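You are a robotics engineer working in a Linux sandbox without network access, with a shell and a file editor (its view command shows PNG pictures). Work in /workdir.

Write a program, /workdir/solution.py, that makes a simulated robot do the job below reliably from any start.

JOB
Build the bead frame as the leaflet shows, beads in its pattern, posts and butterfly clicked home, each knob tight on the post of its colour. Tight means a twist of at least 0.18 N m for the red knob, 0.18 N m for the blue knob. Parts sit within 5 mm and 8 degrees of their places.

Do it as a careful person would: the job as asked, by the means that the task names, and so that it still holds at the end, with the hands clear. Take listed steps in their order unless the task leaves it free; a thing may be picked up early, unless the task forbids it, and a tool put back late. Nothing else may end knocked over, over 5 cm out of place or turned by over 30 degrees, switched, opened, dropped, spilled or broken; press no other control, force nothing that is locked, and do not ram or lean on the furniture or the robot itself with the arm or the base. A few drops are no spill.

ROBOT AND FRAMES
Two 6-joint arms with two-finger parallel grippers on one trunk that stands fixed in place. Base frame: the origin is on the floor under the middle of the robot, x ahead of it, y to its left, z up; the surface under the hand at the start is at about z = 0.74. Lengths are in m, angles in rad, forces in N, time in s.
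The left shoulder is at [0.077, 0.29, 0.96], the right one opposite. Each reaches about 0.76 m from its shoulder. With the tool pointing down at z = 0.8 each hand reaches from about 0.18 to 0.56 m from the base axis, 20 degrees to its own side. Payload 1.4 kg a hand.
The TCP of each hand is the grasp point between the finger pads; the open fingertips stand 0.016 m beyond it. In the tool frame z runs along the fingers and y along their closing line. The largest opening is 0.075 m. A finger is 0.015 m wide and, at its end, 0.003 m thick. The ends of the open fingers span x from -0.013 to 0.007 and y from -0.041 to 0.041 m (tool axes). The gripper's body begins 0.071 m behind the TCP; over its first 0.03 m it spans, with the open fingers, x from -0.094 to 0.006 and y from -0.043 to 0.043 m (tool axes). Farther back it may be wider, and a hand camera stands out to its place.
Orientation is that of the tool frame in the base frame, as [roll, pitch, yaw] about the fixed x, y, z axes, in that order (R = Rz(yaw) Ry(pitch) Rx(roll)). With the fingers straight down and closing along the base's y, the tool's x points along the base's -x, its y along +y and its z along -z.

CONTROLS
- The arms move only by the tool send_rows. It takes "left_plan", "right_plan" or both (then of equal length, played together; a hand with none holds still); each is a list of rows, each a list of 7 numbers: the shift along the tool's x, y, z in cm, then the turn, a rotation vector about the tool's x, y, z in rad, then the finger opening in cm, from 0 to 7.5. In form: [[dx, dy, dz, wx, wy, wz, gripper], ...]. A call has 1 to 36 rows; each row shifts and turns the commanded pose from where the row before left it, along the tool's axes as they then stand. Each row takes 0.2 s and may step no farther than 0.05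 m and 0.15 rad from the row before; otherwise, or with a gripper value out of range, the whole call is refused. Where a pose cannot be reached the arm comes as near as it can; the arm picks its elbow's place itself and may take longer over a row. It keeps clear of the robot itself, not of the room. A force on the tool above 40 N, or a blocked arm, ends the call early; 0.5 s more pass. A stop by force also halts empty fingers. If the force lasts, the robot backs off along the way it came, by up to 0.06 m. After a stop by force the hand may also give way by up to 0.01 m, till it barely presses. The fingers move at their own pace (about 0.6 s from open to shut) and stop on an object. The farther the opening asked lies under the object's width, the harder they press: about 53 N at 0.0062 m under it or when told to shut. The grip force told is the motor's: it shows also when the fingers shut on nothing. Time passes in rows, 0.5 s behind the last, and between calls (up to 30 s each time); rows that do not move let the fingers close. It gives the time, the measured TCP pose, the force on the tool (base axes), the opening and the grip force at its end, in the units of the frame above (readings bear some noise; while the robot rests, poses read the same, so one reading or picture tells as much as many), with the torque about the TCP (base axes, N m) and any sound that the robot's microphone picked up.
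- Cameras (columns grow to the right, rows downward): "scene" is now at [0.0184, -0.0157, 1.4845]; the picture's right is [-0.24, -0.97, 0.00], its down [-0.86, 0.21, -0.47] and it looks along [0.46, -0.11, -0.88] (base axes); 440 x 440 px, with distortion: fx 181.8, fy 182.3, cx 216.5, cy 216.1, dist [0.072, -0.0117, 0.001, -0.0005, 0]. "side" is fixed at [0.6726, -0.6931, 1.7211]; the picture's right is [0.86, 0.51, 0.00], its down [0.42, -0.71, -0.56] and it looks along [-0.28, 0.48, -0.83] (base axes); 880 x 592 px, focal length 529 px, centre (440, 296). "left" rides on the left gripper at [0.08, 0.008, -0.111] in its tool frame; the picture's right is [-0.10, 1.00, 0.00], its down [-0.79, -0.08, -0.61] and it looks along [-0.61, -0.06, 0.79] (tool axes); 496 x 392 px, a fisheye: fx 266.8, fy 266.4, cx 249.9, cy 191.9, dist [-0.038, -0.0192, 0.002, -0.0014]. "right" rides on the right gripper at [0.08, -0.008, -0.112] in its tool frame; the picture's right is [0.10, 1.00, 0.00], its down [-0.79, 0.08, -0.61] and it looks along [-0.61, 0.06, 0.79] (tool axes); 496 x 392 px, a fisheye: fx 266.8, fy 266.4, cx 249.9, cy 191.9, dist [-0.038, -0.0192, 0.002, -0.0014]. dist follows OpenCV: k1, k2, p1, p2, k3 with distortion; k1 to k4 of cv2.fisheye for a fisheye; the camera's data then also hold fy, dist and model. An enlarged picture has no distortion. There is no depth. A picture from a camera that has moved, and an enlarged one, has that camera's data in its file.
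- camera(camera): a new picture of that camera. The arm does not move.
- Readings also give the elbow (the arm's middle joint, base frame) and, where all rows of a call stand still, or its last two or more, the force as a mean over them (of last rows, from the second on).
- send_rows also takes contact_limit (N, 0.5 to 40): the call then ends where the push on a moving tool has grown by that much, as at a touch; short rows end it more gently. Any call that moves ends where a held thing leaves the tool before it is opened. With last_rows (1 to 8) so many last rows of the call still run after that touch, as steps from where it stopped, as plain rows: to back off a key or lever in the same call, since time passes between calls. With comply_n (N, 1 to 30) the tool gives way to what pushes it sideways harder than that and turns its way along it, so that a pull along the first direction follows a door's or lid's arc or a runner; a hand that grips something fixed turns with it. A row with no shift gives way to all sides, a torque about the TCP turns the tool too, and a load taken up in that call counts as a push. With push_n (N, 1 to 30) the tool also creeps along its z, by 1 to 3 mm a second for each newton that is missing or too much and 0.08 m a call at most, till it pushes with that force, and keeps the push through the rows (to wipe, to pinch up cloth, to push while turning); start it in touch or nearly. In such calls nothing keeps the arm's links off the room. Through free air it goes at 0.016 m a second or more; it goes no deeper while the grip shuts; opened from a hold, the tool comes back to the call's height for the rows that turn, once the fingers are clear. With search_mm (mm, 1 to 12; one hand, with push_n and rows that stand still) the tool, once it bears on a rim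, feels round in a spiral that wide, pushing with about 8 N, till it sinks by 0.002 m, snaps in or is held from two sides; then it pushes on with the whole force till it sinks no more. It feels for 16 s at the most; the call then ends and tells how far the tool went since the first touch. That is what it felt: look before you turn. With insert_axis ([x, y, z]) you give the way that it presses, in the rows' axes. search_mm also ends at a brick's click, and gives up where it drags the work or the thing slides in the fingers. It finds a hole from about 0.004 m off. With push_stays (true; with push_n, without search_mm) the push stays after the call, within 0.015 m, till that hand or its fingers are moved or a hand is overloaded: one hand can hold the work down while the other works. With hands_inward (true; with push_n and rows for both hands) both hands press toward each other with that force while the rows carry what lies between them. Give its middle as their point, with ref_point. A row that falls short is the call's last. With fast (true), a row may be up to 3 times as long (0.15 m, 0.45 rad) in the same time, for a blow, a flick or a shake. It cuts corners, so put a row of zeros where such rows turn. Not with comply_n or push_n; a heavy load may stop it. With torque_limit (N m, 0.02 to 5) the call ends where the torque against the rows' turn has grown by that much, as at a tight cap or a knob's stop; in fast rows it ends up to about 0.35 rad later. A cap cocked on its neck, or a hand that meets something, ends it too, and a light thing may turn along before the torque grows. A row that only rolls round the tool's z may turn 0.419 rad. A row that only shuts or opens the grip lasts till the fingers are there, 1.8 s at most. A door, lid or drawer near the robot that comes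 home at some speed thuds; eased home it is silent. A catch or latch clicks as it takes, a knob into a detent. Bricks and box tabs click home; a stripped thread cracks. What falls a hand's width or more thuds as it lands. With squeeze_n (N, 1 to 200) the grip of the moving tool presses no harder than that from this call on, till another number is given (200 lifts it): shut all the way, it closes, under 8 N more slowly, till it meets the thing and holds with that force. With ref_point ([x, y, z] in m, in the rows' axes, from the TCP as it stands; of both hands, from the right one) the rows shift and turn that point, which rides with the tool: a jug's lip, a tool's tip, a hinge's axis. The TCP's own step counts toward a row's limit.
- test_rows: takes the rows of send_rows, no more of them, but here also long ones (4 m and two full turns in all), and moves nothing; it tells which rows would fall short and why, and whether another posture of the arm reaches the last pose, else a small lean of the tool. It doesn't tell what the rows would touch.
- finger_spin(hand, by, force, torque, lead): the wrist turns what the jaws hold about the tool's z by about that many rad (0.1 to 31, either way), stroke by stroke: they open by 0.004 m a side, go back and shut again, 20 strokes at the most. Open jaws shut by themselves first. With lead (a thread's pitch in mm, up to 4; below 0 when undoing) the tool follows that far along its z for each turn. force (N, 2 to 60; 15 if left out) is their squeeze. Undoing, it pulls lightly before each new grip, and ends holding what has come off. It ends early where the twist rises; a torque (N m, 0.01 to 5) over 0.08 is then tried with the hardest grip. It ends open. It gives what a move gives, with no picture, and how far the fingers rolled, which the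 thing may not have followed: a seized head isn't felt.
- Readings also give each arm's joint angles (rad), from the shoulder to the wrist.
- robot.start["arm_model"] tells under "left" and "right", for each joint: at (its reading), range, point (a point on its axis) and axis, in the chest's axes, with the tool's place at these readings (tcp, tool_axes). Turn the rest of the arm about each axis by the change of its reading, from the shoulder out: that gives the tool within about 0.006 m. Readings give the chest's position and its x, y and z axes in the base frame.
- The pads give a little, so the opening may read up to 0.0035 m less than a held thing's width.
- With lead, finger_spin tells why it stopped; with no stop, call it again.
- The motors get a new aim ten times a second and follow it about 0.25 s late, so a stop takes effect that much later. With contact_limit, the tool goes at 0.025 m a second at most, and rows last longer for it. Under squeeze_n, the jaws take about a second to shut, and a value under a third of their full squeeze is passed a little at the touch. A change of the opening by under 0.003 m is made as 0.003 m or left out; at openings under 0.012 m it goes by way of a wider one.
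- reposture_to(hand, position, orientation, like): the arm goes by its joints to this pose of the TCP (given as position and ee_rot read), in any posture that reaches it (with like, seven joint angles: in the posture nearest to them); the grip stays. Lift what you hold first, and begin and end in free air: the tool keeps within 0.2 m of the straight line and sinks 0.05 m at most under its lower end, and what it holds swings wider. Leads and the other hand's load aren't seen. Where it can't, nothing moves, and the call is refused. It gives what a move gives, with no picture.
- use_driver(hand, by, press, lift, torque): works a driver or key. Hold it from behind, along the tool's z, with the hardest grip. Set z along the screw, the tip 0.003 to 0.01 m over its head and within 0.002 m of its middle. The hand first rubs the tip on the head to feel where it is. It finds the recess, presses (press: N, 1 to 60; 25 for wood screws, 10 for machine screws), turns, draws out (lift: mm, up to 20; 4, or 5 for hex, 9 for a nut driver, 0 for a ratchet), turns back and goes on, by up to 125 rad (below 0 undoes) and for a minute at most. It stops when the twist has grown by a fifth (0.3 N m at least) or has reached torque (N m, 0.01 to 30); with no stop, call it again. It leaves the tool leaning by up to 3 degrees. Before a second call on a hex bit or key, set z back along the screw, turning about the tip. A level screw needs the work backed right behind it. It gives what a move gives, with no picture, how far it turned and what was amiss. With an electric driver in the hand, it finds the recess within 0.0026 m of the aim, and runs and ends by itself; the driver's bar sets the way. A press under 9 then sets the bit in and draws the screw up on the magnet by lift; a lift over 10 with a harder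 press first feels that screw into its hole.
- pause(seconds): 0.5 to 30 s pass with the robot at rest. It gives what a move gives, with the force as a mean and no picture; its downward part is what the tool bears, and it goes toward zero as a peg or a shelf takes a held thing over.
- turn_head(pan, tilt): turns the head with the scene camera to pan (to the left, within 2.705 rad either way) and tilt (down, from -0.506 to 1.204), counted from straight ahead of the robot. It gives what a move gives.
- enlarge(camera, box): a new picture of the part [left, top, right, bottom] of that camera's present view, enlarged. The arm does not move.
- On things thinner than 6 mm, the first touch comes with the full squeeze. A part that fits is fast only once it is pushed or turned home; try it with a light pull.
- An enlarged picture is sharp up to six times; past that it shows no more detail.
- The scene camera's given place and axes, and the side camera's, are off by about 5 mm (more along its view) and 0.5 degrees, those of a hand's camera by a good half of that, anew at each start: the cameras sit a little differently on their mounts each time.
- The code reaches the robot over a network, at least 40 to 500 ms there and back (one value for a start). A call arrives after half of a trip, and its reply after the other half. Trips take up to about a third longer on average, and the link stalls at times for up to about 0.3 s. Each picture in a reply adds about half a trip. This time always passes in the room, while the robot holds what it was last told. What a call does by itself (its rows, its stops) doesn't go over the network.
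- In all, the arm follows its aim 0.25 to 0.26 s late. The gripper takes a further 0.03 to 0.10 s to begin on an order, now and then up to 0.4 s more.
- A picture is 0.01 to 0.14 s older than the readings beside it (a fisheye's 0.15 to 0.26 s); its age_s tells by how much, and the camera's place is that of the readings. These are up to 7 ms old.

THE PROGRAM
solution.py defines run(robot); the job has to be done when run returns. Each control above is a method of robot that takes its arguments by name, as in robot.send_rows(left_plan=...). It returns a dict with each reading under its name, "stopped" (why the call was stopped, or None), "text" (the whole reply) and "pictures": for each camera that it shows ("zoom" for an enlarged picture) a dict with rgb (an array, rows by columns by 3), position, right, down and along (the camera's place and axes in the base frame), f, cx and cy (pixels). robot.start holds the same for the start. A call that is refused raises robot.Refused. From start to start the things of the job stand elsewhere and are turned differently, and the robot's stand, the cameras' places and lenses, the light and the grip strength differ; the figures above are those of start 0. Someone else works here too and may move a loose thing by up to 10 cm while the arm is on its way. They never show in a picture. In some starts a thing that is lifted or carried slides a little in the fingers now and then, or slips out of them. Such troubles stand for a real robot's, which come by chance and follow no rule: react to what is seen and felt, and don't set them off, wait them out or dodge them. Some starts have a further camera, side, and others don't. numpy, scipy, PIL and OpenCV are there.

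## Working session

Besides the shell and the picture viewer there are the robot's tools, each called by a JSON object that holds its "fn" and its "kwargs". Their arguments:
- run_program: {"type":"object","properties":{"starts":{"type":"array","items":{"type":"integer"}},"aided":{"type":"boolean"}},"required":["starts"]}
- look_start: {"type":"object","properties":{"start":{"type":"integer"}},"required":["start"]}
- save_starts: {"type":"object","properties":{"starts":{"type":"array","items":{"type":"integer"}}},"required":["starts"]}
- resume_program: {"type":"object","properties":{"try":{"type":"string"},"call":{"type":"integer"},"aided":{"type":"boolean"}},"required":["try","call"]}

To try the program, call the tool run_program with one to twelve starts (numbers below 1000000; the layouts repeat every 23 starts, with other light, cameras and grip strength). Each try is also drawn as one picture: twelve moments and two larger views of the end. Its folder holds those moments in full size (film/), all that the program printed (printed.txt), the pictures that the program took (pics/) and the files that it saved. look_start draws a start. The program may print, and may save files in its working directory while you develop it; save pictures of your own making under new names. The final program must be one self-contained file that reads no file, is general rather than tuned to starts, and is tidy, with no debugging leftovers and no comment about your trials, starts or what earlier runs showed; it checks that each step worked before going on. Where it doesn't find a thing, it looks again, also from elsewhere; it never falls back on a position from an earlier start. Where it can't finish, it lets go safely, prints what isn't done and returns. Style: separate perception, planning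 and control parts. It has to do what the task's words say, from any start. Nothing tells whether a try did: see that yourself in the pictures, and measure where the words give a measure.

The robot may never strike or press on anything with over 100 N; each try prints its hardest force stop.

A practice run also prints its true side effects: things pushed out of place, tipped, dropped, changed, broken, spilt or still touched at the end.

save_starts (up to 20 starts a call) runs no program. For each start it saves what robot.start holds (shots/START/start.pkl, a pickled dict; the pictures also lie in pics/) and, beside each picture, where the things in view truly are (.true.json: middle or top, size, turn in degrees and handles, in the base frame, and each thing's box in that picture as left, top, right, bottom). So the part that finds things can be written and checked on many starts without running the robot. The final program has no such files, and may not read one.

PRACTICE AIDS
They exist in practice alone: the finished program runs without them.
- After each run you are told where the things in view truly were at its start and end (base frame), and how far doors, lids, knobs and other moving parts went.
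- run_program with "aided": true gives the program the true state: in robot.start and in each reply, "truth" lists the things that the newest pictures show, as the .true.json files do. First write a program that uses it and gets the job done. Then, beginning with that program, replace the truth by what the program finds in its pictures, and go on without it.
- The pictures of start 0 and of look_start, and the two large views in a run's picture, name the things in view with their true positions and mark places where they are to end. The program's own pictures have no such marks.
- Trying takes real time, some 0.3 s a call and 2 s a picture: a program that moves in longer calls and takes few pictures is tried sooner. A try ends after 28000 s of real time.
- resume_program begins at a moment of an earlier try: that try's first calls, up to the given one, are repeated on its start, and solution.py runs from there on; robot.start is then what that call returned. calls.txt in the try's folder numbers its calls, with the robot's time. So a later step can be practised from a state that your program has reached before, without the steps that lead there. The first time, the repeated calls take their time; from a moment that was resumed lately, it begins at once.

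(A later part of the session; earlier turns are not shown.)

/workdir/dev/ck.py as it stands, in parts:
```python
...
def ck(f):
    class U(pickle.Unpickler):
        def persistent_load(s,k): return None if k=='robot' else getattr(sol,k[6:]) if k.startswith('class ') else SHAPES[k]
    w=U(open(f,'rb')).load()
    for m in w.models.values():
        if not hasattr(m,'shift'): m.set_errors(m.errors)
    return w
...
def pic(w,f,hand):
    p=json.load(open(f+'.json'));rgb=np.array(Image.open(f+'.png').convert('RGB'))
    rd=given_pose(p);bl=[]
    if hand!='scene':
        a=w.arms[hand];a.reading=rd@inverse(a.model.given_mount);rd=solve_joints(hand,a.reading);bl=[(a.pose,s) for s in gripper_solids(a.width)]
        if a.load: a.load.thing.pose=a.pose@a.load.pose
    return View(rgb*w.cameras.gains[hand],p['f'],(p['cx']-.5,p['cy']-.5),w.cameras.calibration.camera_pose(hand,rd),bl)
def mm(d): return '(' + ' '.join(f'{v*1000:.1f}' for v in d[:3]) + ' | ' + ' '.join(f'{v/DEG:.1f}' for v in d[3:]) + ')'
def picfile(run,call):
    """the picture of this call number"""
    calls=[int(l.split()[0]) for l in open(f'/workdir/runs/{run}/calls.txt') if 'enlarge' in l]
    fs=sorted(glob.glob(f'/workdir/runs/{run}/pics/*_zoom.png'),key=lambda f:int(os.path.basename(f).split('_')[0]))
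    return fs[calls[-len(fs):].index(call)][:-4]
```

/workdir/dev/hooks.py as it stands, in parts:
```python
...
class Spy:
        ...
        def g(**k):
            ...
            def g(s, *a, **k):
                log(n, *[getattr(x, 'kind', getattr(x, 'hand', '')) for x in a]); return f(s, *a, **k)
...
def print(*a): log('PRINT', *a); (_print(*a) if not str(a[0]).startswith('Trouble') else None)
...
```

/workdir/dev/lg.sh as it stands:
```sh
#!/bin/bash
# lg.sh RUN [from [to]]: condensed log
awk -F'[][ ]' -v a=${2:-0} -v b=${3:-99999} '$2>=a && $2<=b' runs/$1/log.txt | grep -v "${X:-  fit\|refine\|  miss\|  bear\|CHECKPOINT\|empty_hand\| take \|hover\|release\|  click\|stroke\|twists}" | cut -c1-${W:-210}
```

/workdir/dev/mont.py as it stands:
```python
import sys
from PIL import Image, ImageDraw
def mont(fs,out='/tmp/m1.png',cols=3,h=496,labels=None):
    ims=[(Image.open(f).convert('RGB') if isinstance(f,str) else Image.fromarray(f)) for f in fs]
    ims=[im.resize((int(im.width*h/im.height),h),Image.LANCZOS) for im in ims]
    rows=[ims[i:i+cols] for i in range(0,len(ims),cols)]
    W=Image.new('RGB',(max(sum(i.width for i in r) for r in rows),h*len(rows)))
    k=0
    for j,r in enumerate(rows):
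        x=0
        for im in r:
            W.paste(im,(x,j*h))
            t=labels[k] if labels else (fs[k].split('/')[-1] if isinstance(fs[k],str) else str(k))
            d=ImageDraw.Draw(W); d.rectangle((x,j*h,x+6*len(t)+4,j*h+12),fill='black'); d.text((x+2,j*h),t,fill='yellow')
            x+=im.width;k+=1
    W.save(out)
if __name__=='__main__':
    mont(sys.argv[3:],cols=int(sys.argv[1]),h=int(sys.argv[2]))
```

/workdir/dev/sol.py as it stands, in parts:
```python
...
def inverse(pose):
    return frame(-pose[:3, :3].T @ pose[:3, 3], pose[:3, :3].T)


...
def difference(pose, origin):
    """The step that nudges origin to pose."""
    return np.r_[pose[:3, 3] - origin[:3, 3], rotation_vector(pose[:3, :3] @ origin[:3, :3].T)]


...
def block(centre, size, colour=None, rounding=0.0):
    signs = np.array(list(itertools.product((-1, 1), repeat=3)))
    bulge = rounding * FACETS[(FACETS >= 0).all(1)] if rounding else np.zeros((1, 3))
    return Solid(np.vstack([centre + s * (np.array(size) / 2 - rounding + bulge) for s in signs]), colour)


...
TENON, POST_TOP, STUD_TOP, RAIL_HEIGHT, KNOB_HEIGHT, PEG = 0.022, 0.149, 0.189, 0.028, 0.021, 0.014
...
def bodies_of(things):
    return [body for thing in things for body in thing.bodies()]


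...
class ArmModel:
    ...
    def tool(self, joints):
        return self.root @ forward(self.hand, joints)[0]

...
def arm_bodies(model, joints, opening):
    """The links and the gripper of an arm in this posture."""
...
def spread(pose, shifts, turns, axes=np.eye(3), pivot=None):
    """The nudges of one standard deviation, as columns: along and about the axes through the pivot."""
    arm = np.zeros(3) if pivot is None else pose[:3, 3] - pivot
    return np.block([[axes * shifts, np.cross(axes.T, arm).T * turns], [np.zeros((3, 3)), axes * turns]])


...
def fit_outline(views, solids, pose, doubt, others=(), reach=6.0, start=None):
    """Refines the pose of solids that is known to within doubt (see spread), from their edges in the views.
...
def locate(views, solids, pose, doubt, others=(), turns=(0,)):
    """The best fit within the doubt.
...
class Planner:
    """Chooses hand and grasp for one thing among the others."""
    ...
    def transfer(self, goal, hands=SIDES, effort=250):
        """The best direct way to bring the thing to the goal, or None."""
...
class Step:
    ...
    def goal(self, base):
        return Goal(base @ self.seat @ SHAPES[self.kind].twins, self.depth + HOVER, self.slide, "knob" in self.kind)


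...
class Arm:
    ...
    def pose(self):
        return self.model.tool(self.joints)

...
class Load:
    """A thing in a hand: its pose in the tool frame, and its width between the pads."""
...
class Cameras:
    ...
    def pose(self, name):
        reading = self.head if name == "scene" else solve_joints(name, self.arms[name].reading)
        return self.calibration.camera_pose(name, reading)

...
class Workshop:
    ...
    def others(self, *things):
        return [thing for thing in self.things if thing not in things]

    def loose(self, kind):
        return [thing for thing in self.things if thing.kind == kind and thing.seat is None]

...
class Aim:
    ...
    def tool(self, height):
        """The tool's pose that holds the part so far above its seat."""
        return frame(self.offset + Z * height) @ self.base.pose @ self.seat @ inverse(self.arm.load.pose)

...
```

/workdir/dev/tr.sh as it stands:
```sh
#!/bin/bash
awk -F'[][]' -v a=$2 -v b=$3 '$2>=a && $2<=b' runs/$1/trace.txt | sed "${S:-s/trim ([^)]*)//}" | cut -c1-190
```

View /workdir/runs/037_start32/film.png

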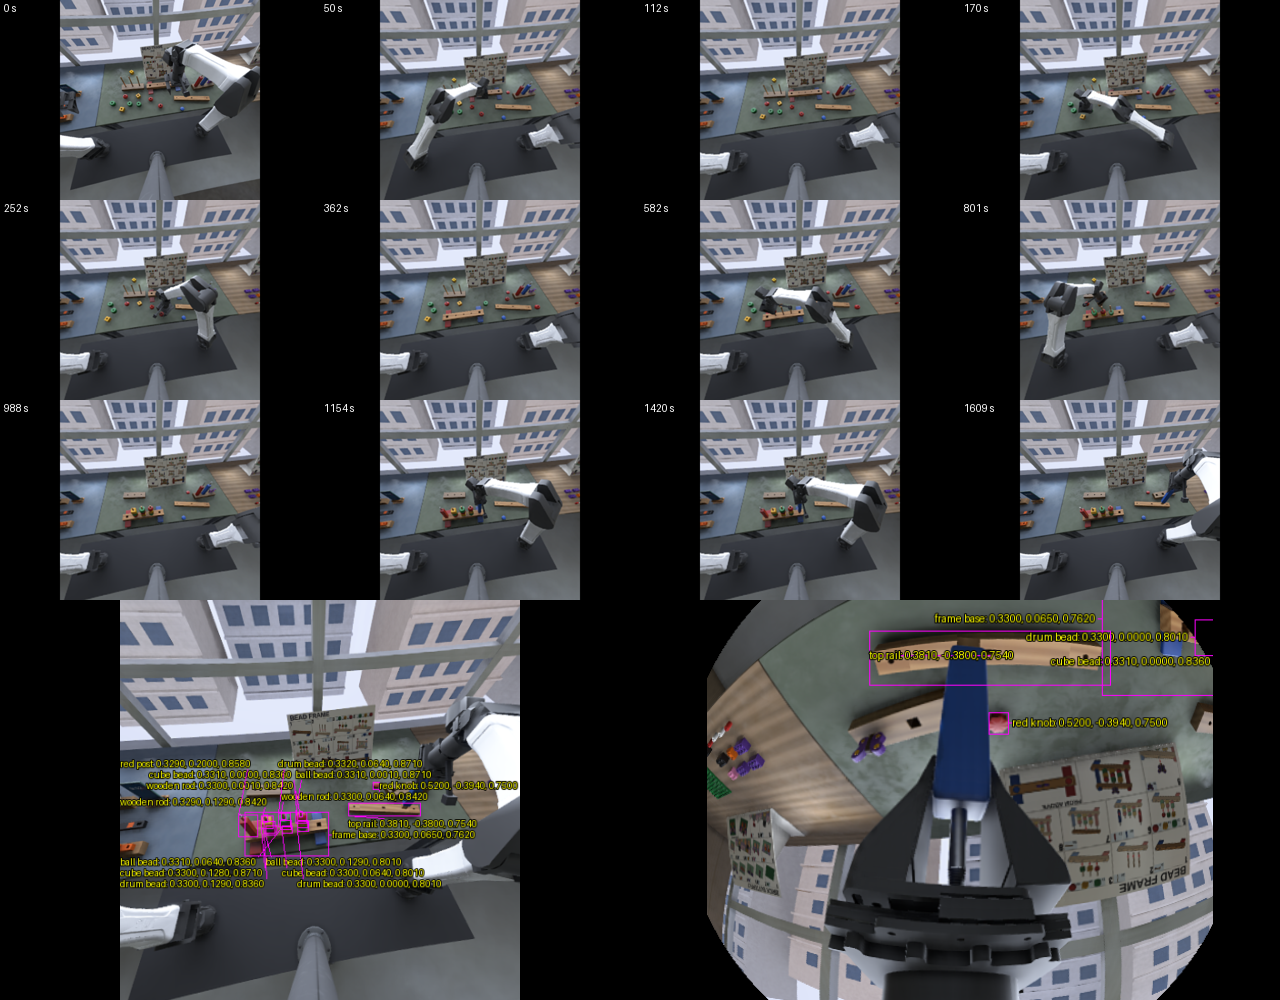

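```bash
cd /workdir && X=CHECKP W=200 dev/lg.sh 037_start32 842 950; dev/tr.sh 037_start32 875 908 | cut -c1-190; ls runs/037_start32/ | grep -E '^[fr]0(8[5-9]|9[0-4])' | tr '\n' ' '
```

```text
[842 1040s]   refine red post 1 (-0.0 -0.7 0.3 | 0.0 -0.0 0.5) sup 1.00 mer 1.00 n 71 z 0.7645
[842 1040s] RESULT red post (0.2 -0.9 1.4 | 0.0 0.0 0.0)
[842 1040s] BUILD 13 blue post
[842 1040s] empty_hand
[842 1040s]   plan right blue post [ 0.473 -0.524  0.842] slant 15 cost 0.1 to [ 0.329 -0.071  0.764]
[842 1040s] take right
[845 1048s]   fit blue post 1 (-2.9 0.4 1.4 | -0.1 0.4 -0.9) sup 1.00 mer 1.00 n 124
[847 1050s]   fit blue post 1 (1.0 0.8 0.4 | -0.2 0.1 0.2) sup 1.00 mer 1.00 n 117
[853 1056s] hover right blue post
[855 1060s]   fit blue post 1 (1.2 -1.3 -0.6 | -0.6 -0.4 -0.1) sup 0.89 mer 0.83 n 89
[855 1060s]   fit blue post 1 (9.8 -0.1 -15.6 | 0.1 -4.3 0.0) sup 0.99 mer 0.98 n 76
[857 1060s]   refine blue post 1 (-8.0 -2.3 0.5 | -0.9 3.3 -0.1) sup 0.82 mer 0.77 n 91 z 0.7922
[858 1060s]   fit base 1 (-0.4 1.2 0.4 | -0.2 0.2 0.2) sup 0.89 mer 0.88 n 197
[860 1060s]   refine base 2 (-0.1 -0.2 0.1 | 0.1 0.1 -0.0) sup 0.94 mer 0.93 n 309 z 0.7405
[861 1060s]   head view (0.3 0.2 -0.1 | -0.0 -0.0 -0.0) 0.97 245.0
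[862 1060s]   fit blue post 2 (9.2 -0.2 -0.6 | -0.2 -3.7 -0.3) sup 0.81 mer 0.78 n 115
[862 1060s]   fit blue post 2 (8.8 -0.5 1.4 | -0.3 -4.5 -0.2) sup 0.81 mer 0.80 n 115
[862 1060s]   fit blue post 2 (6.3 -1.6 7.2 | -0.7 -6.0 -1.1) sup 0.67 mer 0.67 n 122
[863 1060s]   refine blue post 2 (0.7 -0.5 1.1 | -0.1 -0.7 -0.1) sup 0.68 mer 0.68 n 110 z 0.7927
[865 1064s]   fit blue post 1 (-1.4 1.0 -0.4 | 0.4 0.9 -0.1) sup 0.91 mer 0.87 n 96
[866 1064s]   refine blue post 1 (0.3 -0.3 0.7 | -0.1 -0.4 0.1) sup 0.77 mer 0.75 n 83 z 0.8097
[867 1064s]   fit base 1 (1.3 -0.5 0.9 | -0.2 0.3 -0.1) sup 0.88 mer 0.87 n 216
[869 1064s]   refine base 2 (-0.4 -0.2 -0.2 | 0.1 0.2 -0.1) sup 0.93 mer 0.91 n 368 z 0.7406
[870 1064s]   head view (-0.6 0.9 -0.2 | -0.1 -0.1 0.1) 0.97 245.0
[871 1064s]   fit blue post 2 (-0.9 -0.9 2.2 | -0.3 -0.4 -0.6) sup 0.74 mer 0.73 n 135
[871 1064s]   fit blue post 2 (-1.3 -0.7 4.2 | -0.3 -1.1 -0.5) sup 0.69 mer 0.67 n 136
[871 1064s]   fit blue post 2 (-1.3 -0.7 5.2 | -0.3 -1.6 -0.4) sup 0.68 mer 0.67 n 138
[872 1064s]   refine blue post 2 (-0.1 0.1 0.1 | 0.1 0.0 -0.0) sup 0.69 mer 0.68 n 122 z 0.8120
[876 1070s]   refine base 2 (-1.0 1.0 -0.3 | -0.1 -0.1 0.2) sup 0.90 mer 0.89 n 271 z 0.7404
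[876 1070s]   miss (1.1 -0.6 36.9 | 0.0 0.0 -0.5)
[880 1071s]   refine base 2 (-0.2 0.7 0.4 | 0.0 0.0 0.0) sup 0.93 mer 0.92 n 277 z 0.7408
[881 1071s]   fit blue post 1 (-2.6 2.3 -1.1 | 0.9 1.8 -0.0) sup 0.97 mer 0.96 n 60
[882 1071s]   refine blue post 1 (-0.7 -0.1 0.1 | -0.0 0.2 0.1) sup 0.97 mer 0.96 n 60 z 0.7934
[882 1071s]   miss (-2.5 1.1 30.4 | 1.0 1.7 -0.1)
[885 1074s]   refine base 2 (0.2 -0.5 -0.2 | -0.1 -0.1 -0.0) sup 0.92 mer 0.92 n 275 z 0.7406
[885 1074s]   miss (-1.4 0.5 29.6 | 0.1 0.3 0.2)
[888 1075s]   refine base 2 (0.3 -0.2 0.0 | 0.0 0.0 -0.0) sup 0.93 mer 0.93 n 274 z 0.7407
[888 1075s]   miss (-1.9 0.0 28.6 | 0.0 0.3 0.2)
[890 1080s]   bear (0.9 1.0 3.5 | 0.0 0.0 0.0)
[891 1082s]   bear (0.6 1.2 3.6 | 0.0 0.0 0.0)
[893 1084s]   click 9 (0.6 0.7 3.2 | 0.0 0.0 0.0)
[895 1087s]   click 13 (0.3 0.2 2.9 | 0.0 0.0 0.0)
[897 1090s]   click 17 (-0.0 -0.3 2.3 | 0.0 0.0 0.0)
[899 1093s]   click 21 (0.0 -0.8 1.8 | 0.0 0.0 0.0)
[901 1096s]   click 25 (0.7 -2.9 -0.3 | 0.0 0.0 0.0)
[903 1099s]   click 30 (8.3 -4.9 -5.9 | 0.0 0.0 0.0)
[906 1104s] PRINT Trouble: the blue post has not clicked home.
[906 1104s] recover
[907 1105s] look_again
[916 1108s]   fit base 1 (0.3 -0.2 0.0 | 0.1 0.0 0.1) sup 0.78 mer 0.80 n 482
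[916 1108s]   gone [] new [] missing [] base [0.3293 0.0652] -89.8
[916 1108s] BUILD 13 blue post
[918 1108s]   fit blue post 1 (-11.8 5.4 3.6 | 2.4 5.2 0.1) sup 0.99 mer 0.99 n 108
[919 1108s]   refine blue post 1 (-0.1 0.1 0.2 | -0.0 -0.0 0.1) sup 1.00 mer 1.00 n 83 z 0.8757
[919 1108s] hover right blue post
[922 1115s]   fit blue post 1 (-0.0 0.4 -0.1 | -0.0 0.3 0.0) sup 1.00 mer 1.00 n 92
[923 1115s]   refine blue post 1 (-0.1 -0.3 0.5 | -0.1 -0.2 0.1) sup 0.96 mer 0.96 n 83 z 0.8100
[924 1115s]   fit base 1 (0.6 -0.8 0.2 | -0.4 0.2 -0.3) sup 0.92 mer 0.90 n 216
[926 1115s]   refine base 2 (-0.2 -0.1 0.2 | 0.0 0.2 -0.0) sup 0.98 mer 0.98 n 327 z 0.7404
[927 1115s]   head view (-0.8 1.1 0.4 | -0.0 -0.1 0.1) 0.96 244.0
[928 1115s]   fit blue post 2 (-1.1 -1.3 2.6 | -0.5 -0.8 -0.6) sup 0.85 mer 0.85 n 130
[929 1115s]   refine blue post 2 (0.0 0.0 -0.3 | 0.1 0.1 0.1) sup 0.85 mer 0.86 n 119 z 0.8124
[933 1120s]   refine base 2 (0.1 -0.1 -0.6 | 0.2 -0.0 0.0) sup 0.92 mer 0.92 n 302 z 0.7398
[933 1120s]   miss (-0.7 1.3 38.4 | -0.1 -0.1 0.1)
[936 1122s]   refine base 2 (0.5 -0.4 -0.0 | -0.1 0.1 -0.1) sup 0.92 mer 0.92 n 312 z 0.7397
[937 1122s]   fit blue post 1 (-2.8 1.1 -1.0 | 0.6 1.6 0.0) sup 0.95 mer 0.94 n 65
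[938 1122s]   refine blue post 1 (-0.9 -0.1 0.2 | -0.0 0.3 -0.0) sup 1.00 mer 1.00 n 67 z 0.7941
[938 1122s]   miss (-3.4 2.2 31.8 | 0.6 1.6 -0.0)
[941 1124s]   refine base 2 (-1.8 1.5 0.5 | 0.0 -0.1 0.3) sup 0.92 mer 0.91 n 321 z 0.7403
[941 1124s]   miss (-0.5 -1.5 28.6 | 0.2 0.8 -0.1)
[944 1125s]   refine base 2 (0.2 -0.2 -0.2 | 0.0 -0.0 0.0) sup 0.89 mer 0.88 n 280 z 0.7400
[944 1125s]   miss (0.5 -1.0 28.8 | -0.4 -0.3 0.3)
[946 1130s]   bear (0.8 -0.7 8.4 | 0.0 0.0 0.0)
[947 1132s]   bear (0.7 -0.6 8.4 | 0.0 0.0 0.0)
[948 1133s]   bear (0.8 -0.6 8.1 | 0.0 0.0 0.0)
[948 1133s] LEARNED [ 6.036   0.4611 -8.    ]
[877] right at [ 0.3291 -0.0653  0.9481] read-cmd (0.3 0.1 0.6 | 0.1 -0.3 -0.5)  F [7.3, 4.0, 0.6] M [-0.03, 0.04, -0.01] w 0.0253  
[883] right at [ 0.3263 -0.0634  0.9479] read-cmd (-0.3 0.4 0.2 | 0.1 0.1 -0.3)  F [6.0, 4.1, 1.2] M [0.0, 0.02, 0.1] w 0.0253  
[886] right at [ 0.326  -0.064   0.9468] read-cmd (-0.9 0.0 -0.1 | 0.1 0.3 -0.2)  F [4.1, 4.0, 0.4] M [-0.04, 0.03, 0.02] w 0.0253  
[889] right at [ 0.3265 -0.0644  0.9466] read-cmd (-1.3 -0.3 0.4 | 0.2 0.4 -0.0)  F [-0.4, -1.2, -2.0] M [-0.01, 0.06, 0.0] w 0.0253  
[890] right at [ 0.3274 -0.0634  0.9218] read-cmd (-0.4 0.7 -24.4 | 0.3 -0.1 -0.1)  F [3.3, 3.5, 9.6] M [-0.13, 0.18, 0.0] w 0.0253 PUSH 
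[891] right at [ 0.3273 -0.0633  0.9219] read-cmd (-0.4 0.6 0.1 | 0.4 -0.0 0.0)  F [3.1, 2.3, 9.7] M [-0.12, 0.14, 0.02] w 0.0253 PUSH 
[892] right at [ 0.3271 -0.0634  0.9214] read-cmd (-0.6 0.5 -0.5 | 0.3 -0.1 -0.0)  F [1.7, 1.8, 12.9] M [-0.06, 0.18, -0.02] w 0.0253  
[893] right at [ 0.327  -0.0635  0.9215] read-cmd (-0.7 0.4 -0.4 | 0.3 -0.2 -0.0)  F [2.1, 0.9, 9.2] M [-0.03, 0.16, -0.01] w 0.0253 PUSH 
[894] right at [ 0.327  -0.064   0.9212] read-cmd (-0.7 -0.1 -0.3 | 0.3 -0.1 -0.0)  F [1.9, 1.5, 13.5] M [-0.04, 0.14, -0.03] w 0.0253  
[895] right at [ 0.327  -0.064   0.9212] read-cmd (-0.7 -0.1 -0.3 | 0.3 -0.1 -0.0)  F [2.8, 1.3, 14.2] M [-0.03, 0.16, 0.0] w 0.0253 PUSH 
[896] right at [ 0.3267 -0.0639  0.9207] read-cmd (-1.0 0.0 -0.5 | 0.1 -0.1 0.1)  F [-1.9, -1.6, 15.0] M [0.06, 0.16, 0.07] w 0.0253  
[897] right at [ 0.3266 -0.0639  0.9205] read-cmd (-1.1 0.0 -0.7 | 0.1 -0.1 0.1)  F [0.5, -0.4, 17.3] M [0.03, 0.19, 0.02] w 0.0253 PUSH 
[898] right at [ 0.3269 -0.0637  0.9202] read-cmd (-0.8 0.2 -0.3 | 0.0 0.1 0.1)  F [-1.4, -2.0, 17.8] M [0.02, 0.19, 0.0] w 0.0253  
[899] right at [ 0.3271 -0.0642  0.92  ] read-cmd (-0.6 -0.3 -0.5 | 0.0 0.1 0.0)  F [0.6, -0.6, 22.0] M [0.01, 0.21, -0.01] w 0.0253 PUSH 
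[900] right at [ 0.3269 -0.0642  0.9189] read-cmd (-0.8 -0.3 -1.1 | -0.4 -0.0 0.0)  F [1.1, -2.4, 22.3] M [0.03, 0.24, 0.06] w 0.0254  
[901] right at [ 0.3272 -0.0647  0.9178] read-cmd (-0.5 -0.8 -2.2 | -0.6 -0.1 -0.0)  F [0.1, -0.7, 22.6] M [0.05, 0.26, 0.03] w 0.0253 PUSH 
[902] right at [ 0.3286 -0.0653  0.9159] read-cmd (0.9 -1.4 -1.9 | -0.8 -0.6 -0.1)  F [0.1, -1.1, 24.1] M [-0.05, 0.23, 0.01] w 0.0253  
[903] right at [ 0.3316 -0.0654  0.9121] read-cmd (3.9 -1.5 -5.7 | -1.1 -1.3 -0.2)  F [1.6, 0.2, 27.2] M [-0.07, 0.21, -0.01] w 0.0254 PUSH 
[904] right at [ 0.3347 -0.0625  0.9182] read-cmd (7.0 1.4 6.1 | 0.1 -2.4 -0.4)  F [2.6, -0.4, 15.2] M [-0.27, 0.14, -0.07] w 0.0253  
[905] right at [ 0.3347 -0.0626  0.9194] read-cmd (7.0 1.3 7.3 | 0.0 -2.2 -0.3)  F [1.7, 0.5, 6.4] M [-0.1, 0.0, 0.01] w 0.0253 PUSH 
[906] right at [ 0.3353 -0.0604  0.9515] read-cmd (-0.5 2.3 -4.9 | 0.1 0.0 0.0)  F [0.6, -0.3, -4.6] M [0.13, 0.0, -0.03] w 0.0253  
[907] right at [ 0.3348 -0.0579  0.9544] read-cmd (0.0 2.4 -2.9 | 0.1 0.1 0.1)  F [4.8, 2.8, 1.1] M [0.01, 0.1, 0.04] w 0.0253  
[908] right at [ 0.3281 -0.4033  1.0263] read-cmd (-0.9 -1.6 -1.0 | -0.1 -0.4 -0.6)  F [4.6, -1.1, 2.4] M [-0.02, -0.05, -0.06] w 0.0253  
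f0855_bluepost.jpg f0858_base.jpg f0862_bluepost.jpg f0865_bluepost.jpg f0867_base.jpg f0871_bluepost.jpg f0881_bluepost.jpg f0916_base.jpg f0918_bluepost.jpg f0922_bluepost.jpg f0924_base.jpg f0928_bluepost.jpg f0937_bluepost.jpg r0857_bluepost.jpg r0860_base.jpg r0863_bluepost.jpg r0866_bluepost.jpg r0869_base.jpg r0872_bluepost.jpg r0876_base.jpg r0880_base.jpg r0882_bluepost.jpg r0885_base.jpg r0888_base.jpg r0919_bluepost.jpg r0923_bluepost.jpg r0926_base.jpg r0929_bluepost.jpg r0933_base.jpg r0936_base.jpg r0938_bluepost.jpg r0941_base.jpg r0944_base.jpg 
```

```bash
cd /workdir/runs/037_start32 && python3 ../../dev/mont.py 3 496 f0855_bluepost.jpg r0857_bluepost.jpg f0881_bluepost.jpg r0863_bluepost.jpg r0882_bluepost.jpg
```

```text
(no output)
```

View /tmp/m1.png

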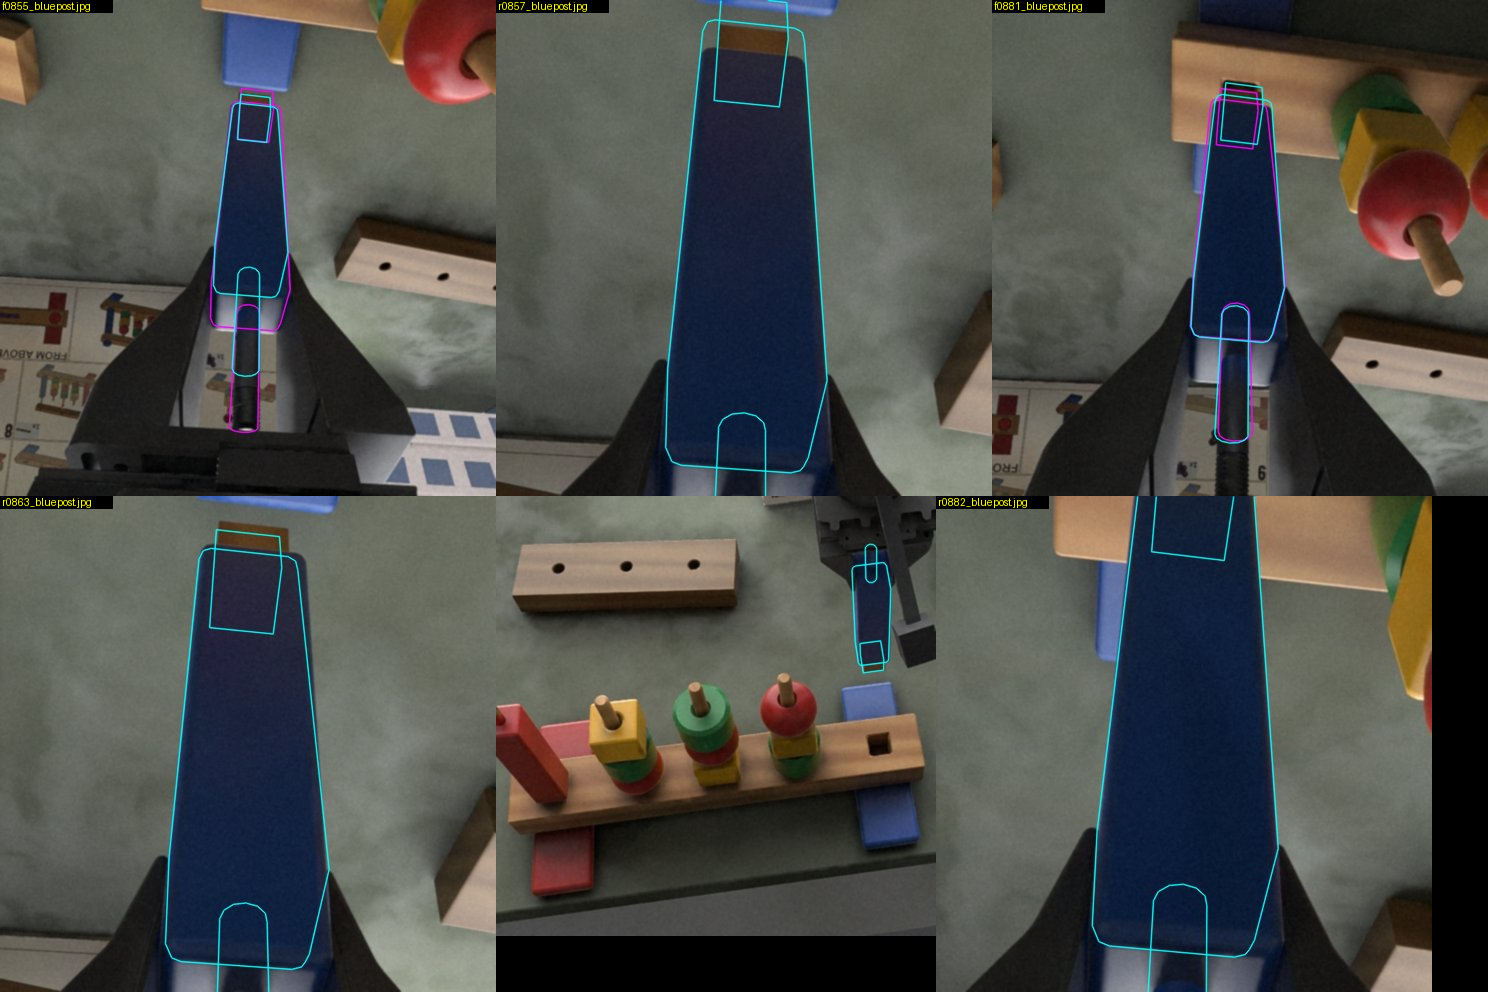

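```bash
cd /workdir && sed -n 140,402p src/d_vision.py
```

```text
        warp = joined.lens @ axes.T @ view.pose[:3, :3] @ np.linalg.inv(view.lens)
        inset = cv2.distanceTransform(view.valid.astype(np.uint8), cv2.DIST_L1, 3)
        tile, weight = cv2.warpPerspective(view.rgb, warp, size), cv2.warpPerspective(inset, warp, size)
        shared = (weight > 1) & (best > 1)
        if shared.sum() > 200:
            tile *= np.median(rgb[shared].sum(1) / (tile[shared].sum(1) + 1))
        better = weight > best
        rgb[better], best[better] = tile[better], weight[better]
    return View(rgb, focal, middle, joined.pose, views[0].blinds, best > 1)


def spread(pose, shifts, turns, axes=np.eye(3), pivot=None):
    """The nudges of one standard deviation, as columns: along and about the axes through the pivot."""
    arm = np.zeros(3) if pivot is None else pose[:3, 3] - pivot
    return np.block([[axes * shifts, np.cross(axes.T, arm).T * turns], [np.zeros((3, 3)), axes * turns]])


def outline(view, bodies, others):
    """Visible points on the outlines of the coloured bodies: places, pixels, outward normals, colours."""
    found = []
    for pose, solid in bodies:
        corners = view.corners(pose, solid)
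        if solid.colour is None or len(corners) < 3:
            continue
        depth, pixels = view.local(corners)[:, 2], view.pixels(corners)
        ring = cv2.convexHull(pixels.astype(np.float32), returnPoints=False)[:, 0]
        a, b = ring, np.roll(ring, -1)
        sides = pixels[b] - pixels[a]
        ends = np.cumsum(np.linalg.norm(sides, axis=1))
        places = np.linspace(0, ends[-1], int(np.clip(ends[-1] / 5, 40, 4000)), endpoint=False) + 0.5
        i = np.minimum(np.searchsorted(ends, places), len(ring) - 1)
        t = 1 - (ends[i] - places) / np.linalg.norm(sides[i], axis=1)
        t = (t * depth[a[i]] / (t * depth[a[i]] + (1 - t) * depth[b[i]]))[:, None]
        points = corners[a[i]] * (1 - t) + corners[b[i]] * t
        shown = np.flatnonzero(sample(view.valid, view.pixels(points)) > 0.99)
        i, points = (column[shown[::len(shown) // 200 + 1]] for column in (i, points))
        own = [body for body in bodies if body[1] is not solid or body[0] is not pose]
        alike = [body for body in own + others if body[1].colour == solid.colour]
        nearer = points + unit(view.eye - points) * 0.002 * (solid.colour == "dark")
        clear = ~hidden(view.eye, nearer, own, 0.0003) & ~hidden(view.eye, points, others, 0.001)
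        clear &= ~hidden(view.eye, view.eye + 4 * (points - view.eye), alike, 0.001)
        normals = unit(np.c_[sides[i, 1], -sides[i, 0]])
        found.append((points[clear], normals[clear], np.full(clear.sum(), solid.colour)))
    if not found:
        return np.zeros((0, 3)), np.zeros((0, 2)), np.zeros((0, 2)), np.zeros(0, str)
    points, normals, colours = (np.concatenate(column) for column in zip(*found))
    return points, view.pixels(points), normals, colours


def nearest_edges(view, pixels, normals, colours, reach):
    """How far along each normal the colour ends at an edge (nan where there is none), and what each finding is worth.

    It is worth little where glare or gloom may hide the true edge.
    """
    span = int(2 * reach) + 1
    steps = np.arange(-span - 3, span + 4.0)
    strips = sample(view.rgb, pixels[:, None] + normals[:, None] * steps[:, None])
    light = strips.mean(2)
    inside = np.clip(2 - 2.7 * light / (light.max(1, keepdims=True) + 1), 0, 1)
    for colour in set(colours) - {"dark"}:
        inside[colours == colour] = tint(strips[colours == colour], colour)
    contrast = np.linalg.norm(strips[:, 2:] - strips[:, :-2], axis=2)[:, 1:-1]
    merit = np.minimum(contrast[:, 1:-1], 40) * np.clip(inside[:, :-6] - inside[:, 6:], 0, 1)
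    steps, row = steps[3:-3], np.arange(len(pixels))
    j = np.argmax(merit * np.exp(-(steps / (2 * reach)) ** 2), 1)
    good = merit[row, j] > 4
    for _ in range(2):
        j = np.clip(j + np.argmax(contrast[row[:, None], j[:, None] + np.arange(3)], 1) - 1, 0, len(steps) - 1)
    before, peak, after = contrast[row[:, None], j[:, None] + np.arange(3)].T
    offsets = steps[j] + np.clip(0.5 * (before - after) / np.minimum(before - 2 * peak + after, -1e-3), -1, 1)
    within = light[:, span - 2:span + 2]
    blank = (within.max(1) < GLOOM) | (within.min(1) > GLARE)
    light = light[row[:, None], j[:, None] + np.array([0, 3, 5, 6])]
    glare = light[:, 1:].max(1) > np.maximum(GLARE, 1.15 * light[:, 0])
    return np.where(good, offsets, np.nan), np.where(np.where(good, glare, blank) & (colours != "dark"), 0.2, 1.0)


class Fit:
    """A fitted pose. support is the share of the visible outline that lies on edges.

    firmness is the same share with each point counted by its say in the pose, so that the end of a rod weighs as much
    as a side. loose is the nudge that moves the points without an edge by a pixel, and the others least.
    """

    def __init__(self, pose, seen, support=0.0, firmness=0.0, information=np.zeros((6, 6)), loose=np.zeros(6)):
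        self.pose, self.seen, self.support, self.information, self.loose = pose, seen, support, information, loose
        self.merit = (support + firmness) / 2


def fit_outline(views, solids, pose, doubt, others=(), reach=6.0, start=None):
    """Refines the pose of solids that is known to within doubt (see spread), from their edges in the views.

    One more unknown for each view lets the whole outline swell or shrink a little, as blur and shading make it.
    """
    prior, pose = pose, pose if start is None else start
    amount = np.r_[np.linalg.lstsq(doubt, difference(pose, prior), rcond=None)[0], np.zeros(len(views))]
    corners = apply(pose, np.vstack([solid.bounds for solid in solids]))
    blockers = [view.near(list(others) + view.blinds, corners, 3 * reach) for view in views]
    for reach in [reach * 0.6 ** i for i in range(12) if reach * 0.6 ** i > 1.6] + [1.5, 1.2]:
        rows = [np.zeros((0, len(amount) + 4))]
        for k, view in enumerate(views):
            points, pixels, normals, colours = outline(view, [(pose, solid) for solid in solids], blockers[k])
            if len(points) >= 6:
                scale = view.focal / view.local(points)[:, 2].mean()
                swell = np.hypot(0.25, 0.00012 * scale) * np.eye(len(views))[k]
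                offsets, worth = nearest_edges(view, pixels + normals * (swell @ amount[6:]), normals, colours, reach)
                slopes = np.einsum("ni,nij->nj", normals, view.slopes(points, pose[:3, 3]))
                constant = np.r_[swell, scale, min(1, 20 / max(worth @ np.isfinite(offsets), 1))]
                rows.append(np.c_[slopes, np.tile(constant, (len(points), 1)), worth, offsets])
        rows = np.vstack(rows)
        slopes, (scales, shares, worth, offsets) = rows[:, :-4], rows[:, -4:].T
        if np.isfinite(offsets).sum() < 6:
            return Fit(pose, worth.sum())
        offsets, effects = np.nan_to_num(offsets, nan=1e6), np.c_[slopes[:, :6] @ doubt, slopes[:, 6:]]
        trust, step = shares * worth ** 2 / ((0.25 * reach) ** 2 + (0.0001 * scales) ** 2), np.zeros(len(amount))
        for i in range(6):
            errors = offsets - effects @ step
            weights = trust / (1 + (errors / (reach * max(0.5, 2 - i / 2) + 0.0001 * scales)) ** 2) ** 2
            normal = effects.T @ (effects * weights[:, None]) + np.eye(len(amount))
            step = np.linalg.solve(normal, effects.T @ (weights * offsets) - amount)
        amount = amount + step
        pose = nudged(prior, doubt @ amount[:6])
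    whole = slopes.T @ (slopes * weights[:, None])
    information = whole[:6, :6] - whole[:6, 6:] @ np.linalg.solve(whole[6:, 6:] + np.eye(len(views)), whole[6:, :6])
    on_edge, swollen = np.abs(errors) < 1.0 + 0.0004 * scales, 0.1 * max(0, np.abs(amount[6:]).max() - 3)
    normal = effects.T @ (effects * trust[:, None]) + np.eye(len(amount))
    say = trust * (effects * np.linalg.solve(normal, effects.T).T).sum(1)
    loose = eigh(effects.T @ (effects * (trust * ~on_edge)[:, None]), normal)[1][:, -1]
    return Fit(pose, worth.sum(), worth @ on_edge / worth.sum() - swollen, say @ on_edge / say.sum() - swollen, information,
               doubt @ loose[:6] / np.abs(effects @ loose).max())


def paint(size, polygon, value, image=None):
    image = np.zeros(tuple(size[::-1]), np.float32) if image is None else image
    return cv2.fillConvexPoly(image, np.round(np.clip(polygon, -9000, 9000) * 8).astype(np.int32), value, cv2.LINE_8, 3)


def rough_match(view, solids, pose, doubt, others=()):
    """The pose, shifted within its doubt to where the colours in the picture suit it best."""
    corners = apply(pose, np.vstack([solid.corners for solid in solids]))
    slopes = view.slopes(corners.mean(0)[None], pose[:3, 3])[0] @ doubt
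    scale, cover = 160 / view.size.max(), slopes @ slopes.T
    size = np.ceil(view.size * scale).astype(int)
    pad = int(np.clip(3.5 * np.sqrt(cover.trace()) * scale, 3, 70))
    known = cv2.resize(view.valid, tuple(size), interpolation=cv2.INTER_AREA)
    for body in view.blinds:
        paint(size, view.silhouette(*body) * scale, 0, known)
    masks = {}
    for solid in solids:
        if solid.colour in TINTS:
            masks[solid.colour] = paint(size, view.silhouette(pose, solid) * scale, 1, masks.get(solid.colour))
    whole = np.max(list(masks.values()), axis=0)
    merit = 0
    for colour, mask in masks.items():
        evidence = cv2.resize(view.tint(colour), tuple(size), interpolation=cv2.INTER_AREA) - 0.4
        for other in others:
            if other[1].colour == colour:
                paint(size, view.silhouette(*other) * scale, 0, evidence)
        rim = cv2.dilate(mask, np.ones((7, 7))) * (1 - whole)
        merit = merit + cv2.matchTemplate(np.pad(evidence * known, pad), mask - rim, cv2.TM_CCORR)
    moves = np.stack(np.meshgrid(*[np.arange(-pad, pad + 1)] * 2), -1) / scale
    oddness = np.einsum("abi,ij,abj->ab", moves, np.linalg.inv(cover + np.eye(2)), moves)
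    best = np.unravel_index(np.argmax(merit / max(whole.sum(), 1) - 0.004 * oddness), merit.shape)
    return nudged(pose, doubt @ slopes.T @ np.linalg.solve(cover + np.eye(2), moves[best]))


def locate(views, solids, pose, doubt, others=(), turns=(0,)):
    """The best fit within the doubt.

    It starts from the pose's rough match or the pose itself, also turned about its z, and then from places along the
    way that the edges found so far leave open.
    """
    reach = np.clip(0.003 * views[0].focal / np.linalg.norm(pose[:3, 3] - views[0].eye), 6, 16)
    best = None
    for start, angle in itertools.product((rough_match(views[0], solids, pose, doubt, others), pose), turns):
        fit = fit_outline(views, solids, pose @ turn(Z * angle), doubt, others, reach, start @ turn(Z * angle))
        if best is None or fit.merit > best.merit:
            best, prior = fit, pose @ turn(Z * angle)
        if best.merit > 0.88:
            return best
    for start in [nudged(best.pose, best.loose * 2 * reach * k) for k in (1, -1, 2, -2, 3, -3) if best.support > 0.4]:
        if best.merit < 0.88 and np.linalg.norm(np.linalg.solve(doubt, difference(start, prior))) < 4:
            fit = fit_outline(views, solids, prior, doubt, others, reach, start)
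            best = fit if fit.merit > best.merit + 0.03 else best
    return best


def colour_match(view, thing, others=()):
    """The share of the thing's visible face that has its colour, and the share of it that is visible."""
    right = visible = total = 0
    blockers = view.near(list(others) + view.blinds, apply(thing.pose, thing.shape.corners), 2)
    for solid in thing.shape.solids:
        if solid.colour:
            blend = np.random.default_rng(0).dirichlet(np.full(8, 0.6), 300) @ solid.bounds
            points = apply(thing.pose, blend[solid.distance(blend) < -0.001])
            own = [(thing.pose, other) for other in thing.shape.solids if other.colour != solid.colour]
            pixels = view.pixels(points)
            clear = (sample(view.valid, pixels) > 0.99) & ~hidden(view.eye, points, blockers + own, 0.0005)
            size = np.ptp(solid.bounds, axis=0).prod() ** (2 / 3) / len(points)
            right += size * tint(sample(view.rgb, pixels[clear]), solid.colour).sum()
            visible, total = visible + size * clear.sum(), total + size * len(points)
    return right / max(visible, 1e-9), visible / total


def hole_match(view, thing, others=()):
    """From -1 to 1: whether the holes that face the camera show dark; 0 if none can be seen."""
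    votes = []
    ring = np.linspace(0, 2 * np.pi, 10, endpoint=False)
    for centre, axis, radius in thing.shape.holes:
        u = unit(np.cross(axis, (1, 2, 3)))
        circle = np.outer(np.cos(ring), u) + np.outer(np.sin(ring), np.cross(axis, u))
        inner, outer = (apply(thing.pose, centre + circle * r) for r in (0.45 * radius, 1.3 * radius + 0.003))
        facing = unit(view.eye - inner[0]) @ thing.pose[:3, :3] @ axis
        clear = (sample(view.valid, view.pixels(inner)) > 0.99) & ~hidden(view.eye, inner, list(others) + view.blinds)
        if facing > 0.3 and clear.mean() > 0.5:
            dark, light = (np.median(sample(view.rgb, view.pixels(p[clear])).sum(1)) for p in (inner, outer))
            votes.append(np.clip((0.75 - dark / (light + 1)) / 0.2, -1, 1))
    return np.mean(votes) if votes else 0.0


class Calibration:
    """Finds the errors of both arms and of the head camera from their views of the base."""

    HEAD_DOUBT = np.r_[0.005, 0.005, 0.008, [0.009] * 3]

    def __init__(self, models):
        self.models, self.head_error = models, np.zeros(6)
        self.places, self.sightings = [], []

    def new_place(self, pose):
        self.places.append(np.r_[pose[:2, 3], heading(pose)])

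    def camera_pose(self, name, reading):
        """The true pose of a camera; the reading is an arm's joint angles, or the head camera's given pose."""
        if name == "scene":
            return nudged(reading, self.head_error)
        model = self.models[name]
        return model.tool(model.true_joints(reading)) @ model.mount

    def add(self, name, view, fit):
        play = spread(fit.pose, [0.0006] * 3, [0.002] * 3, pivot=view.eye) * (0.3 if name == "scene" else 1)
        noise = np.linalg.inv(fit.information + np.diag([1e3] * 3 + [10] * 3)) + play @ play.T
        weight = np.linalg.inv(np.linalg.cholesky(noise))
        self.sightings.append((name, view.reading, inverse(view.pose) @ fit.pose, weight, len(self.places) - 1))

    def solve(self):
        """Updates the errors, and returns the base's pose at its newest place."""
        size = len(ArmModel.DOUBT)

        def misses(x):
            for i, model in enumerate(self.models.values()):
                model.set_errors(ArmModel.EXPECTED + ArmModel.DOUBT * x[i * size:(i + 1) * size])
            self.head_error = self.HEAD_DOUBT * x[2 * size:2 * size + 6]
            self.places = list(places + 0.03 * x[2 * size + 6:].reshape(-1, 3))
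            errors = np.array([weight @ difference(self.camera_pose(name, reading) @ seen, flat(*self.places[place]))
                               for name, reading, seen, weight, place in self.sightings])
            return np.r_[(errors / (1 + (errors ** 2).sum(1, keepdims=True) / 30) ** 0.25).ravel(), x]

        places = np.array(self.places)
        start = [(model.errors - ArmModel.EXPECTED) / ArmModel.DOUBT for model in self.models.values()]
        start = np.r_[np.concatenate(start), self.head_error / self.HEAD_DOUBT, np.zeros(places.size)]
        misses(least_squares(misses, start, max_nfev=10).x)
        return flat(*self.places[-1])
```

```bash
cd /workdir/dev && cat > t12.py <<'EOF'
from ck import *
run='037_start32'
import sol
def trial(split):
    w=ck(f'/workdir/runs/{run}/ck0842.pkl');step=w.steps[w.done];t=w.loose('blue post')[0]
    p=Planner(w.models,t,w.others(t)).transfer(step.goal(w.base.pose));arm=w.arms[p.hand];arm.width=.0253;arm.opening=0
    arm.load=Load(t,inverse(p.grasp),p.width);solids=t.shape.solids
    if split: solids=[block(Z*(TENON+POST_TOP-.012)/2,(.026,.026,POST_TOP-TENON-.012),'blue',.003),block(Z*(POST_TOP-.008),(.026,.026,.016))]+solids[1:]
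    for hand,close,head in ((855,857,861),(865,866,870),(922,923,927)):
        v=pic(w,picfile(run,hand),'right');c=pic(w,picfile(run,close),'right');h=pic(w,picfile(run,head),'scene');h.blinds=arm_bodies(arm.model,arm.joints,arm.width)
        oth=bodies_of(w.others(t));tool=arm.pose
        b=locate([pic(w,picfile(run,hand+3-(hand>860)),'right')],w.base.shape.solids,w.base.pose,spread(w.base.pose,(.004,.004,.002),(.006,.006,.015)),bodies_of(w.others(w.base)))
        f=fit_outline([h],w.base.shape.solids,b.pose,spread(b.pose,[.003]*3,[.003]*3),bodies_of(w.others(w.base)));h.pose=b.pose@inverse(f.pose)@h.pose
        for views in ([v],[v,h]):
            for slide in (.002,.006,.015):
                d=spread(t.pose,(slide,.001,.7*slide),(.008,10*slide,.008),tool[:3,:3],tool[:3,3])
                f=locate(views,solids,t.pose,d,oth);g=fit_outline([c,*views[1:]],solids,t.pose,d,oth,8.,f.pose)
                print(split,hand,len(views),slide,mm(difference(f.pose,t.pose)),f'{f.merit:.2f}','->',mm(difference(g.pose,t.pose)),f'{g.merit:.2f}')
trial(0);trial(1)
EOF
python3 t12.py
```

```text
0 855 1 0.002 (0.2 -0.2 -0.6 | -0.4 0.0 -0.1) 0.85 -> (1.2 -1.0 -0.3 | -0.6 -0.7 -0.1) 0.90
0 855 1 0.006 (9.0 0.8 -16.1 | 0.2 -3.8 -0.0) 0.98 -> (0.9 -1.3 -15.4 | -0.6 -0.5 -0.0) 0.77
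0 855 1 0.015 (9.8 0.7 -17.9 | 0.1 -3.3 0.0) 0.98 -> (1.8 -1.3 -16.0 | -0.6 -0.6 -0.0) 0.76
0 855 2 0.002 (-0.7 -0.5 1.8 | -0.6 0.4 -0.0) 0.86 -> (1.2 -1.0 -0.3 | -0.7 -0.5 0.2) 0.88
0 855 2 0.006 (-2.3 -0.7 4.9 | -0.4 -0.8 -1.1) 0.79 -> (-1.2 -1.4 2.8 | -0.7 -0.5 -1.2) 0.82
0 855 2 0.015 (-3.3 -0.8 6.6 | -0.4 -0.6 -1.3) 0.75 -> (-1.7 -1.4 3.5 | -0.6 -0.5 -1.3) 0.75
0 865 1 0.002 (0.5 -1.0 0.7 | -0.6 -0.1 0.0) 0.79 -> (1.1 -0.9 -0.4 | -0.6 -0.7 -0.0) 0.90
0 865 1 0.006 (0.4 -1.0 0.7 | -0.6 -0.3 -0.1) 0.81 -> (1.6 -0.9 -1.3 | -0.6 -0.9 -0.0) 0.91
0 865 1 0.015 (-0.2 -1.1 2.1 | -0.7 -0.1 -0.1) 0.82 -> (1.8 -0.8 -1.7 | -0.6 -1.0 -0.0) 0.88
0 865 2 0.002 (2.0 -0.8 -0.5 | -0.6 -0.8 0.2) 0.84 -> (2.0 -0.8 -0.4 | -0.6 -0.9 0.2) 0.93
0 865 2 0.006 (2.0 -0.8 -0.5 | -0.6 -0.9 0.2) 0.85 -> (2.1 -0.8 -0.5 | -0.6 -0.9 0.1) 0.90
0 865 2 0.015 (2.1 -0.8 -0.5 | -0.6 -0.9 0.1) 0.84 -> (2.1 -0.8 -0.5 | -0.6 -0.9 0.1) 0.90
0 922 1 0.002 (-8.2 0.9 -7.5 | 0.3 1.8 -0.0) 0.99 -> (-8.2 0.0 -7.2 | -0.1 1.6 -0.1) 0.87
0 922 1 0.006 (-6.9 0.9 -10.9 | 0.1 3.1 -0.0) 0.98 -> (-7.1 1.1 -10.2 | 0.3 2.8 0.0) 0.95
0 922 1 0.015 (-6.6 1.0 -11.7 | 0.1 3.4 -0.0) 0.99 -> (-7.0 0.6 -10.6 | 0.0 3.0 -0.0) 0.96
0 922 2 0.002 (-12.9 0.2 0.2 | -0.0 4.6 -0.2) 0.90 -> (-13.0 0.2 0.3 | -0.0 4.8 -0.2) 0.95
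0 922 2 0.006 (-14.5 0.2 2.3 | -0.1 5.8 -0.1) 0.90 -> (-14.3 0.2 2.0 | -0.1 5.7 -0.0) 0.98
0 922 2 0.015 (-14.8 0.2 2.6 | -0.1 6.0 -0.1) 0.92 -> (-14.5 0.2 2.2 | -0.1 5.8 -0.0) 0.95
1 855 1 0.002 (0.0 -0.2 -0.5 | -0.4 0.3 -0.1) 1.00 -> (1.0 -1.0 -0.3 | -0.6 -0.3 -0.0) 0.88
1 855 1 0.006 (1.0 -0.1 -2.3 | -0.4 0.2 -0.1) 1.00 -> (1.5 -1.0 -1.1 | -0.6 -0.4 -0.0) 0.87
1 855 1 0.015 (1.6 -0.1 -3.4 | -0.4 0.0 -0.1) 1.00 -> (1.8 -1.1 -1.9 | -0.6 -0.5 -0.1) 0.85
1 855 2 0.002 (-1.3 -0.5 2.4 | -0.6 0.9 -0.2) 0.95 -> (-0.3 -1.3 1.1 | -0.7 -0.1 -0.9) 0.91
1 855 2 0.006 (-2.3 -0.4 3.9 | -0.5 1.4 0.0) 0.94 -> (1.3 -1.0 -0.6 | -0.7 -0.2 0.2) 0.86
1 855 2 0.015 (-4.1 -0.8 6.9 | -0.6 1.3 -0.8) 0.93 -> (-1.6 -1.5 2.8 | -0.7 0.1 -1.2) 0.81
1 865 1 0.002 (1.0 -0.9 -0.6 | -0.7 -0.2 -0.0) 0.91 -> (1.1 -0.9 -0.5 | -0.6 -0.4 -0.0) 0.84
1 865 1 0.006 (1.8 -0.8 -2.3 | -0.6 -0.4 -0.1) 0.90 -> (1.4 -0.9 -1.2 | -0.6 -0.5 -0.0) 0.86
1 865 1 0.015 (2.3 -0.8 -3.3 | -0.6 -0.7 0.0) 0.91 -> (1.5 -0.9 -1.7 | -0.6 -0.5 -0.0) 0.89
1 865 2 0.002 (1.3 -0.8 0.1 | -0.6 -0.3 0.2) 0.92 -> (1.5 -0.8 -0.0 | -0.6 -0.4 0.2) 0.90
1 865 2 0.006 (1.3 -0.8 0.1 | -0.6 -0.3 0.2) 0.92 -> (1.7 -0.8 -0.1 | -0.6 -0.5 0.1) 0.90
1 865 2 0.015 (1.3 -0.8 0.1 | -0.6 -0.3 0.2) 0.92 -> (1.5 -0.8 0.1 | -0.6 -0.4 0.2) 0.91
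1 922 1 0.002 (-12.3 0.4 -1.7 | -0.0 5.1 -0.1) 1.00 -> (-12.6 0.3 -1.3 | -0.1 5.3 -0.0) 0.96
1 922 1 0.006 (-12.8 0.4 -1.5 | -0.1 6.0 -0.0) 0.98 -> (-13.4 0.3 -0.2 | -0.1 6.0 -0.1) 0.96
1 922 1 0.015 (-13.0 0.4 -1.3 | -0.1 6.2 -0.1) 0.98 -> (-13.7 0.3 0.3 | -0.1 6.2 0.0) 0.94
1 922 2 0.002 (-13.6 0.2 0.9 | -0.1 5.3 -0.3) 0.97 -> (-13.7 0.2 0.9 | -0.1 5.4 -0.2) 0.98
1 922 2 0.006 (-14.9 0.2 2.6 | -0.1 6.2 -0.1) 0.98 -> (-14.7 0.1 2.4 | -0.1 6.1 -0.1) 0.93
1 922 2 0.015 (-15.2 0.2 3.0 | -0.1 6.4 -0.1) 0.98 -> (-14.9 0.1 2.7 | -0.1 6.3 -0.1) 0.94
```

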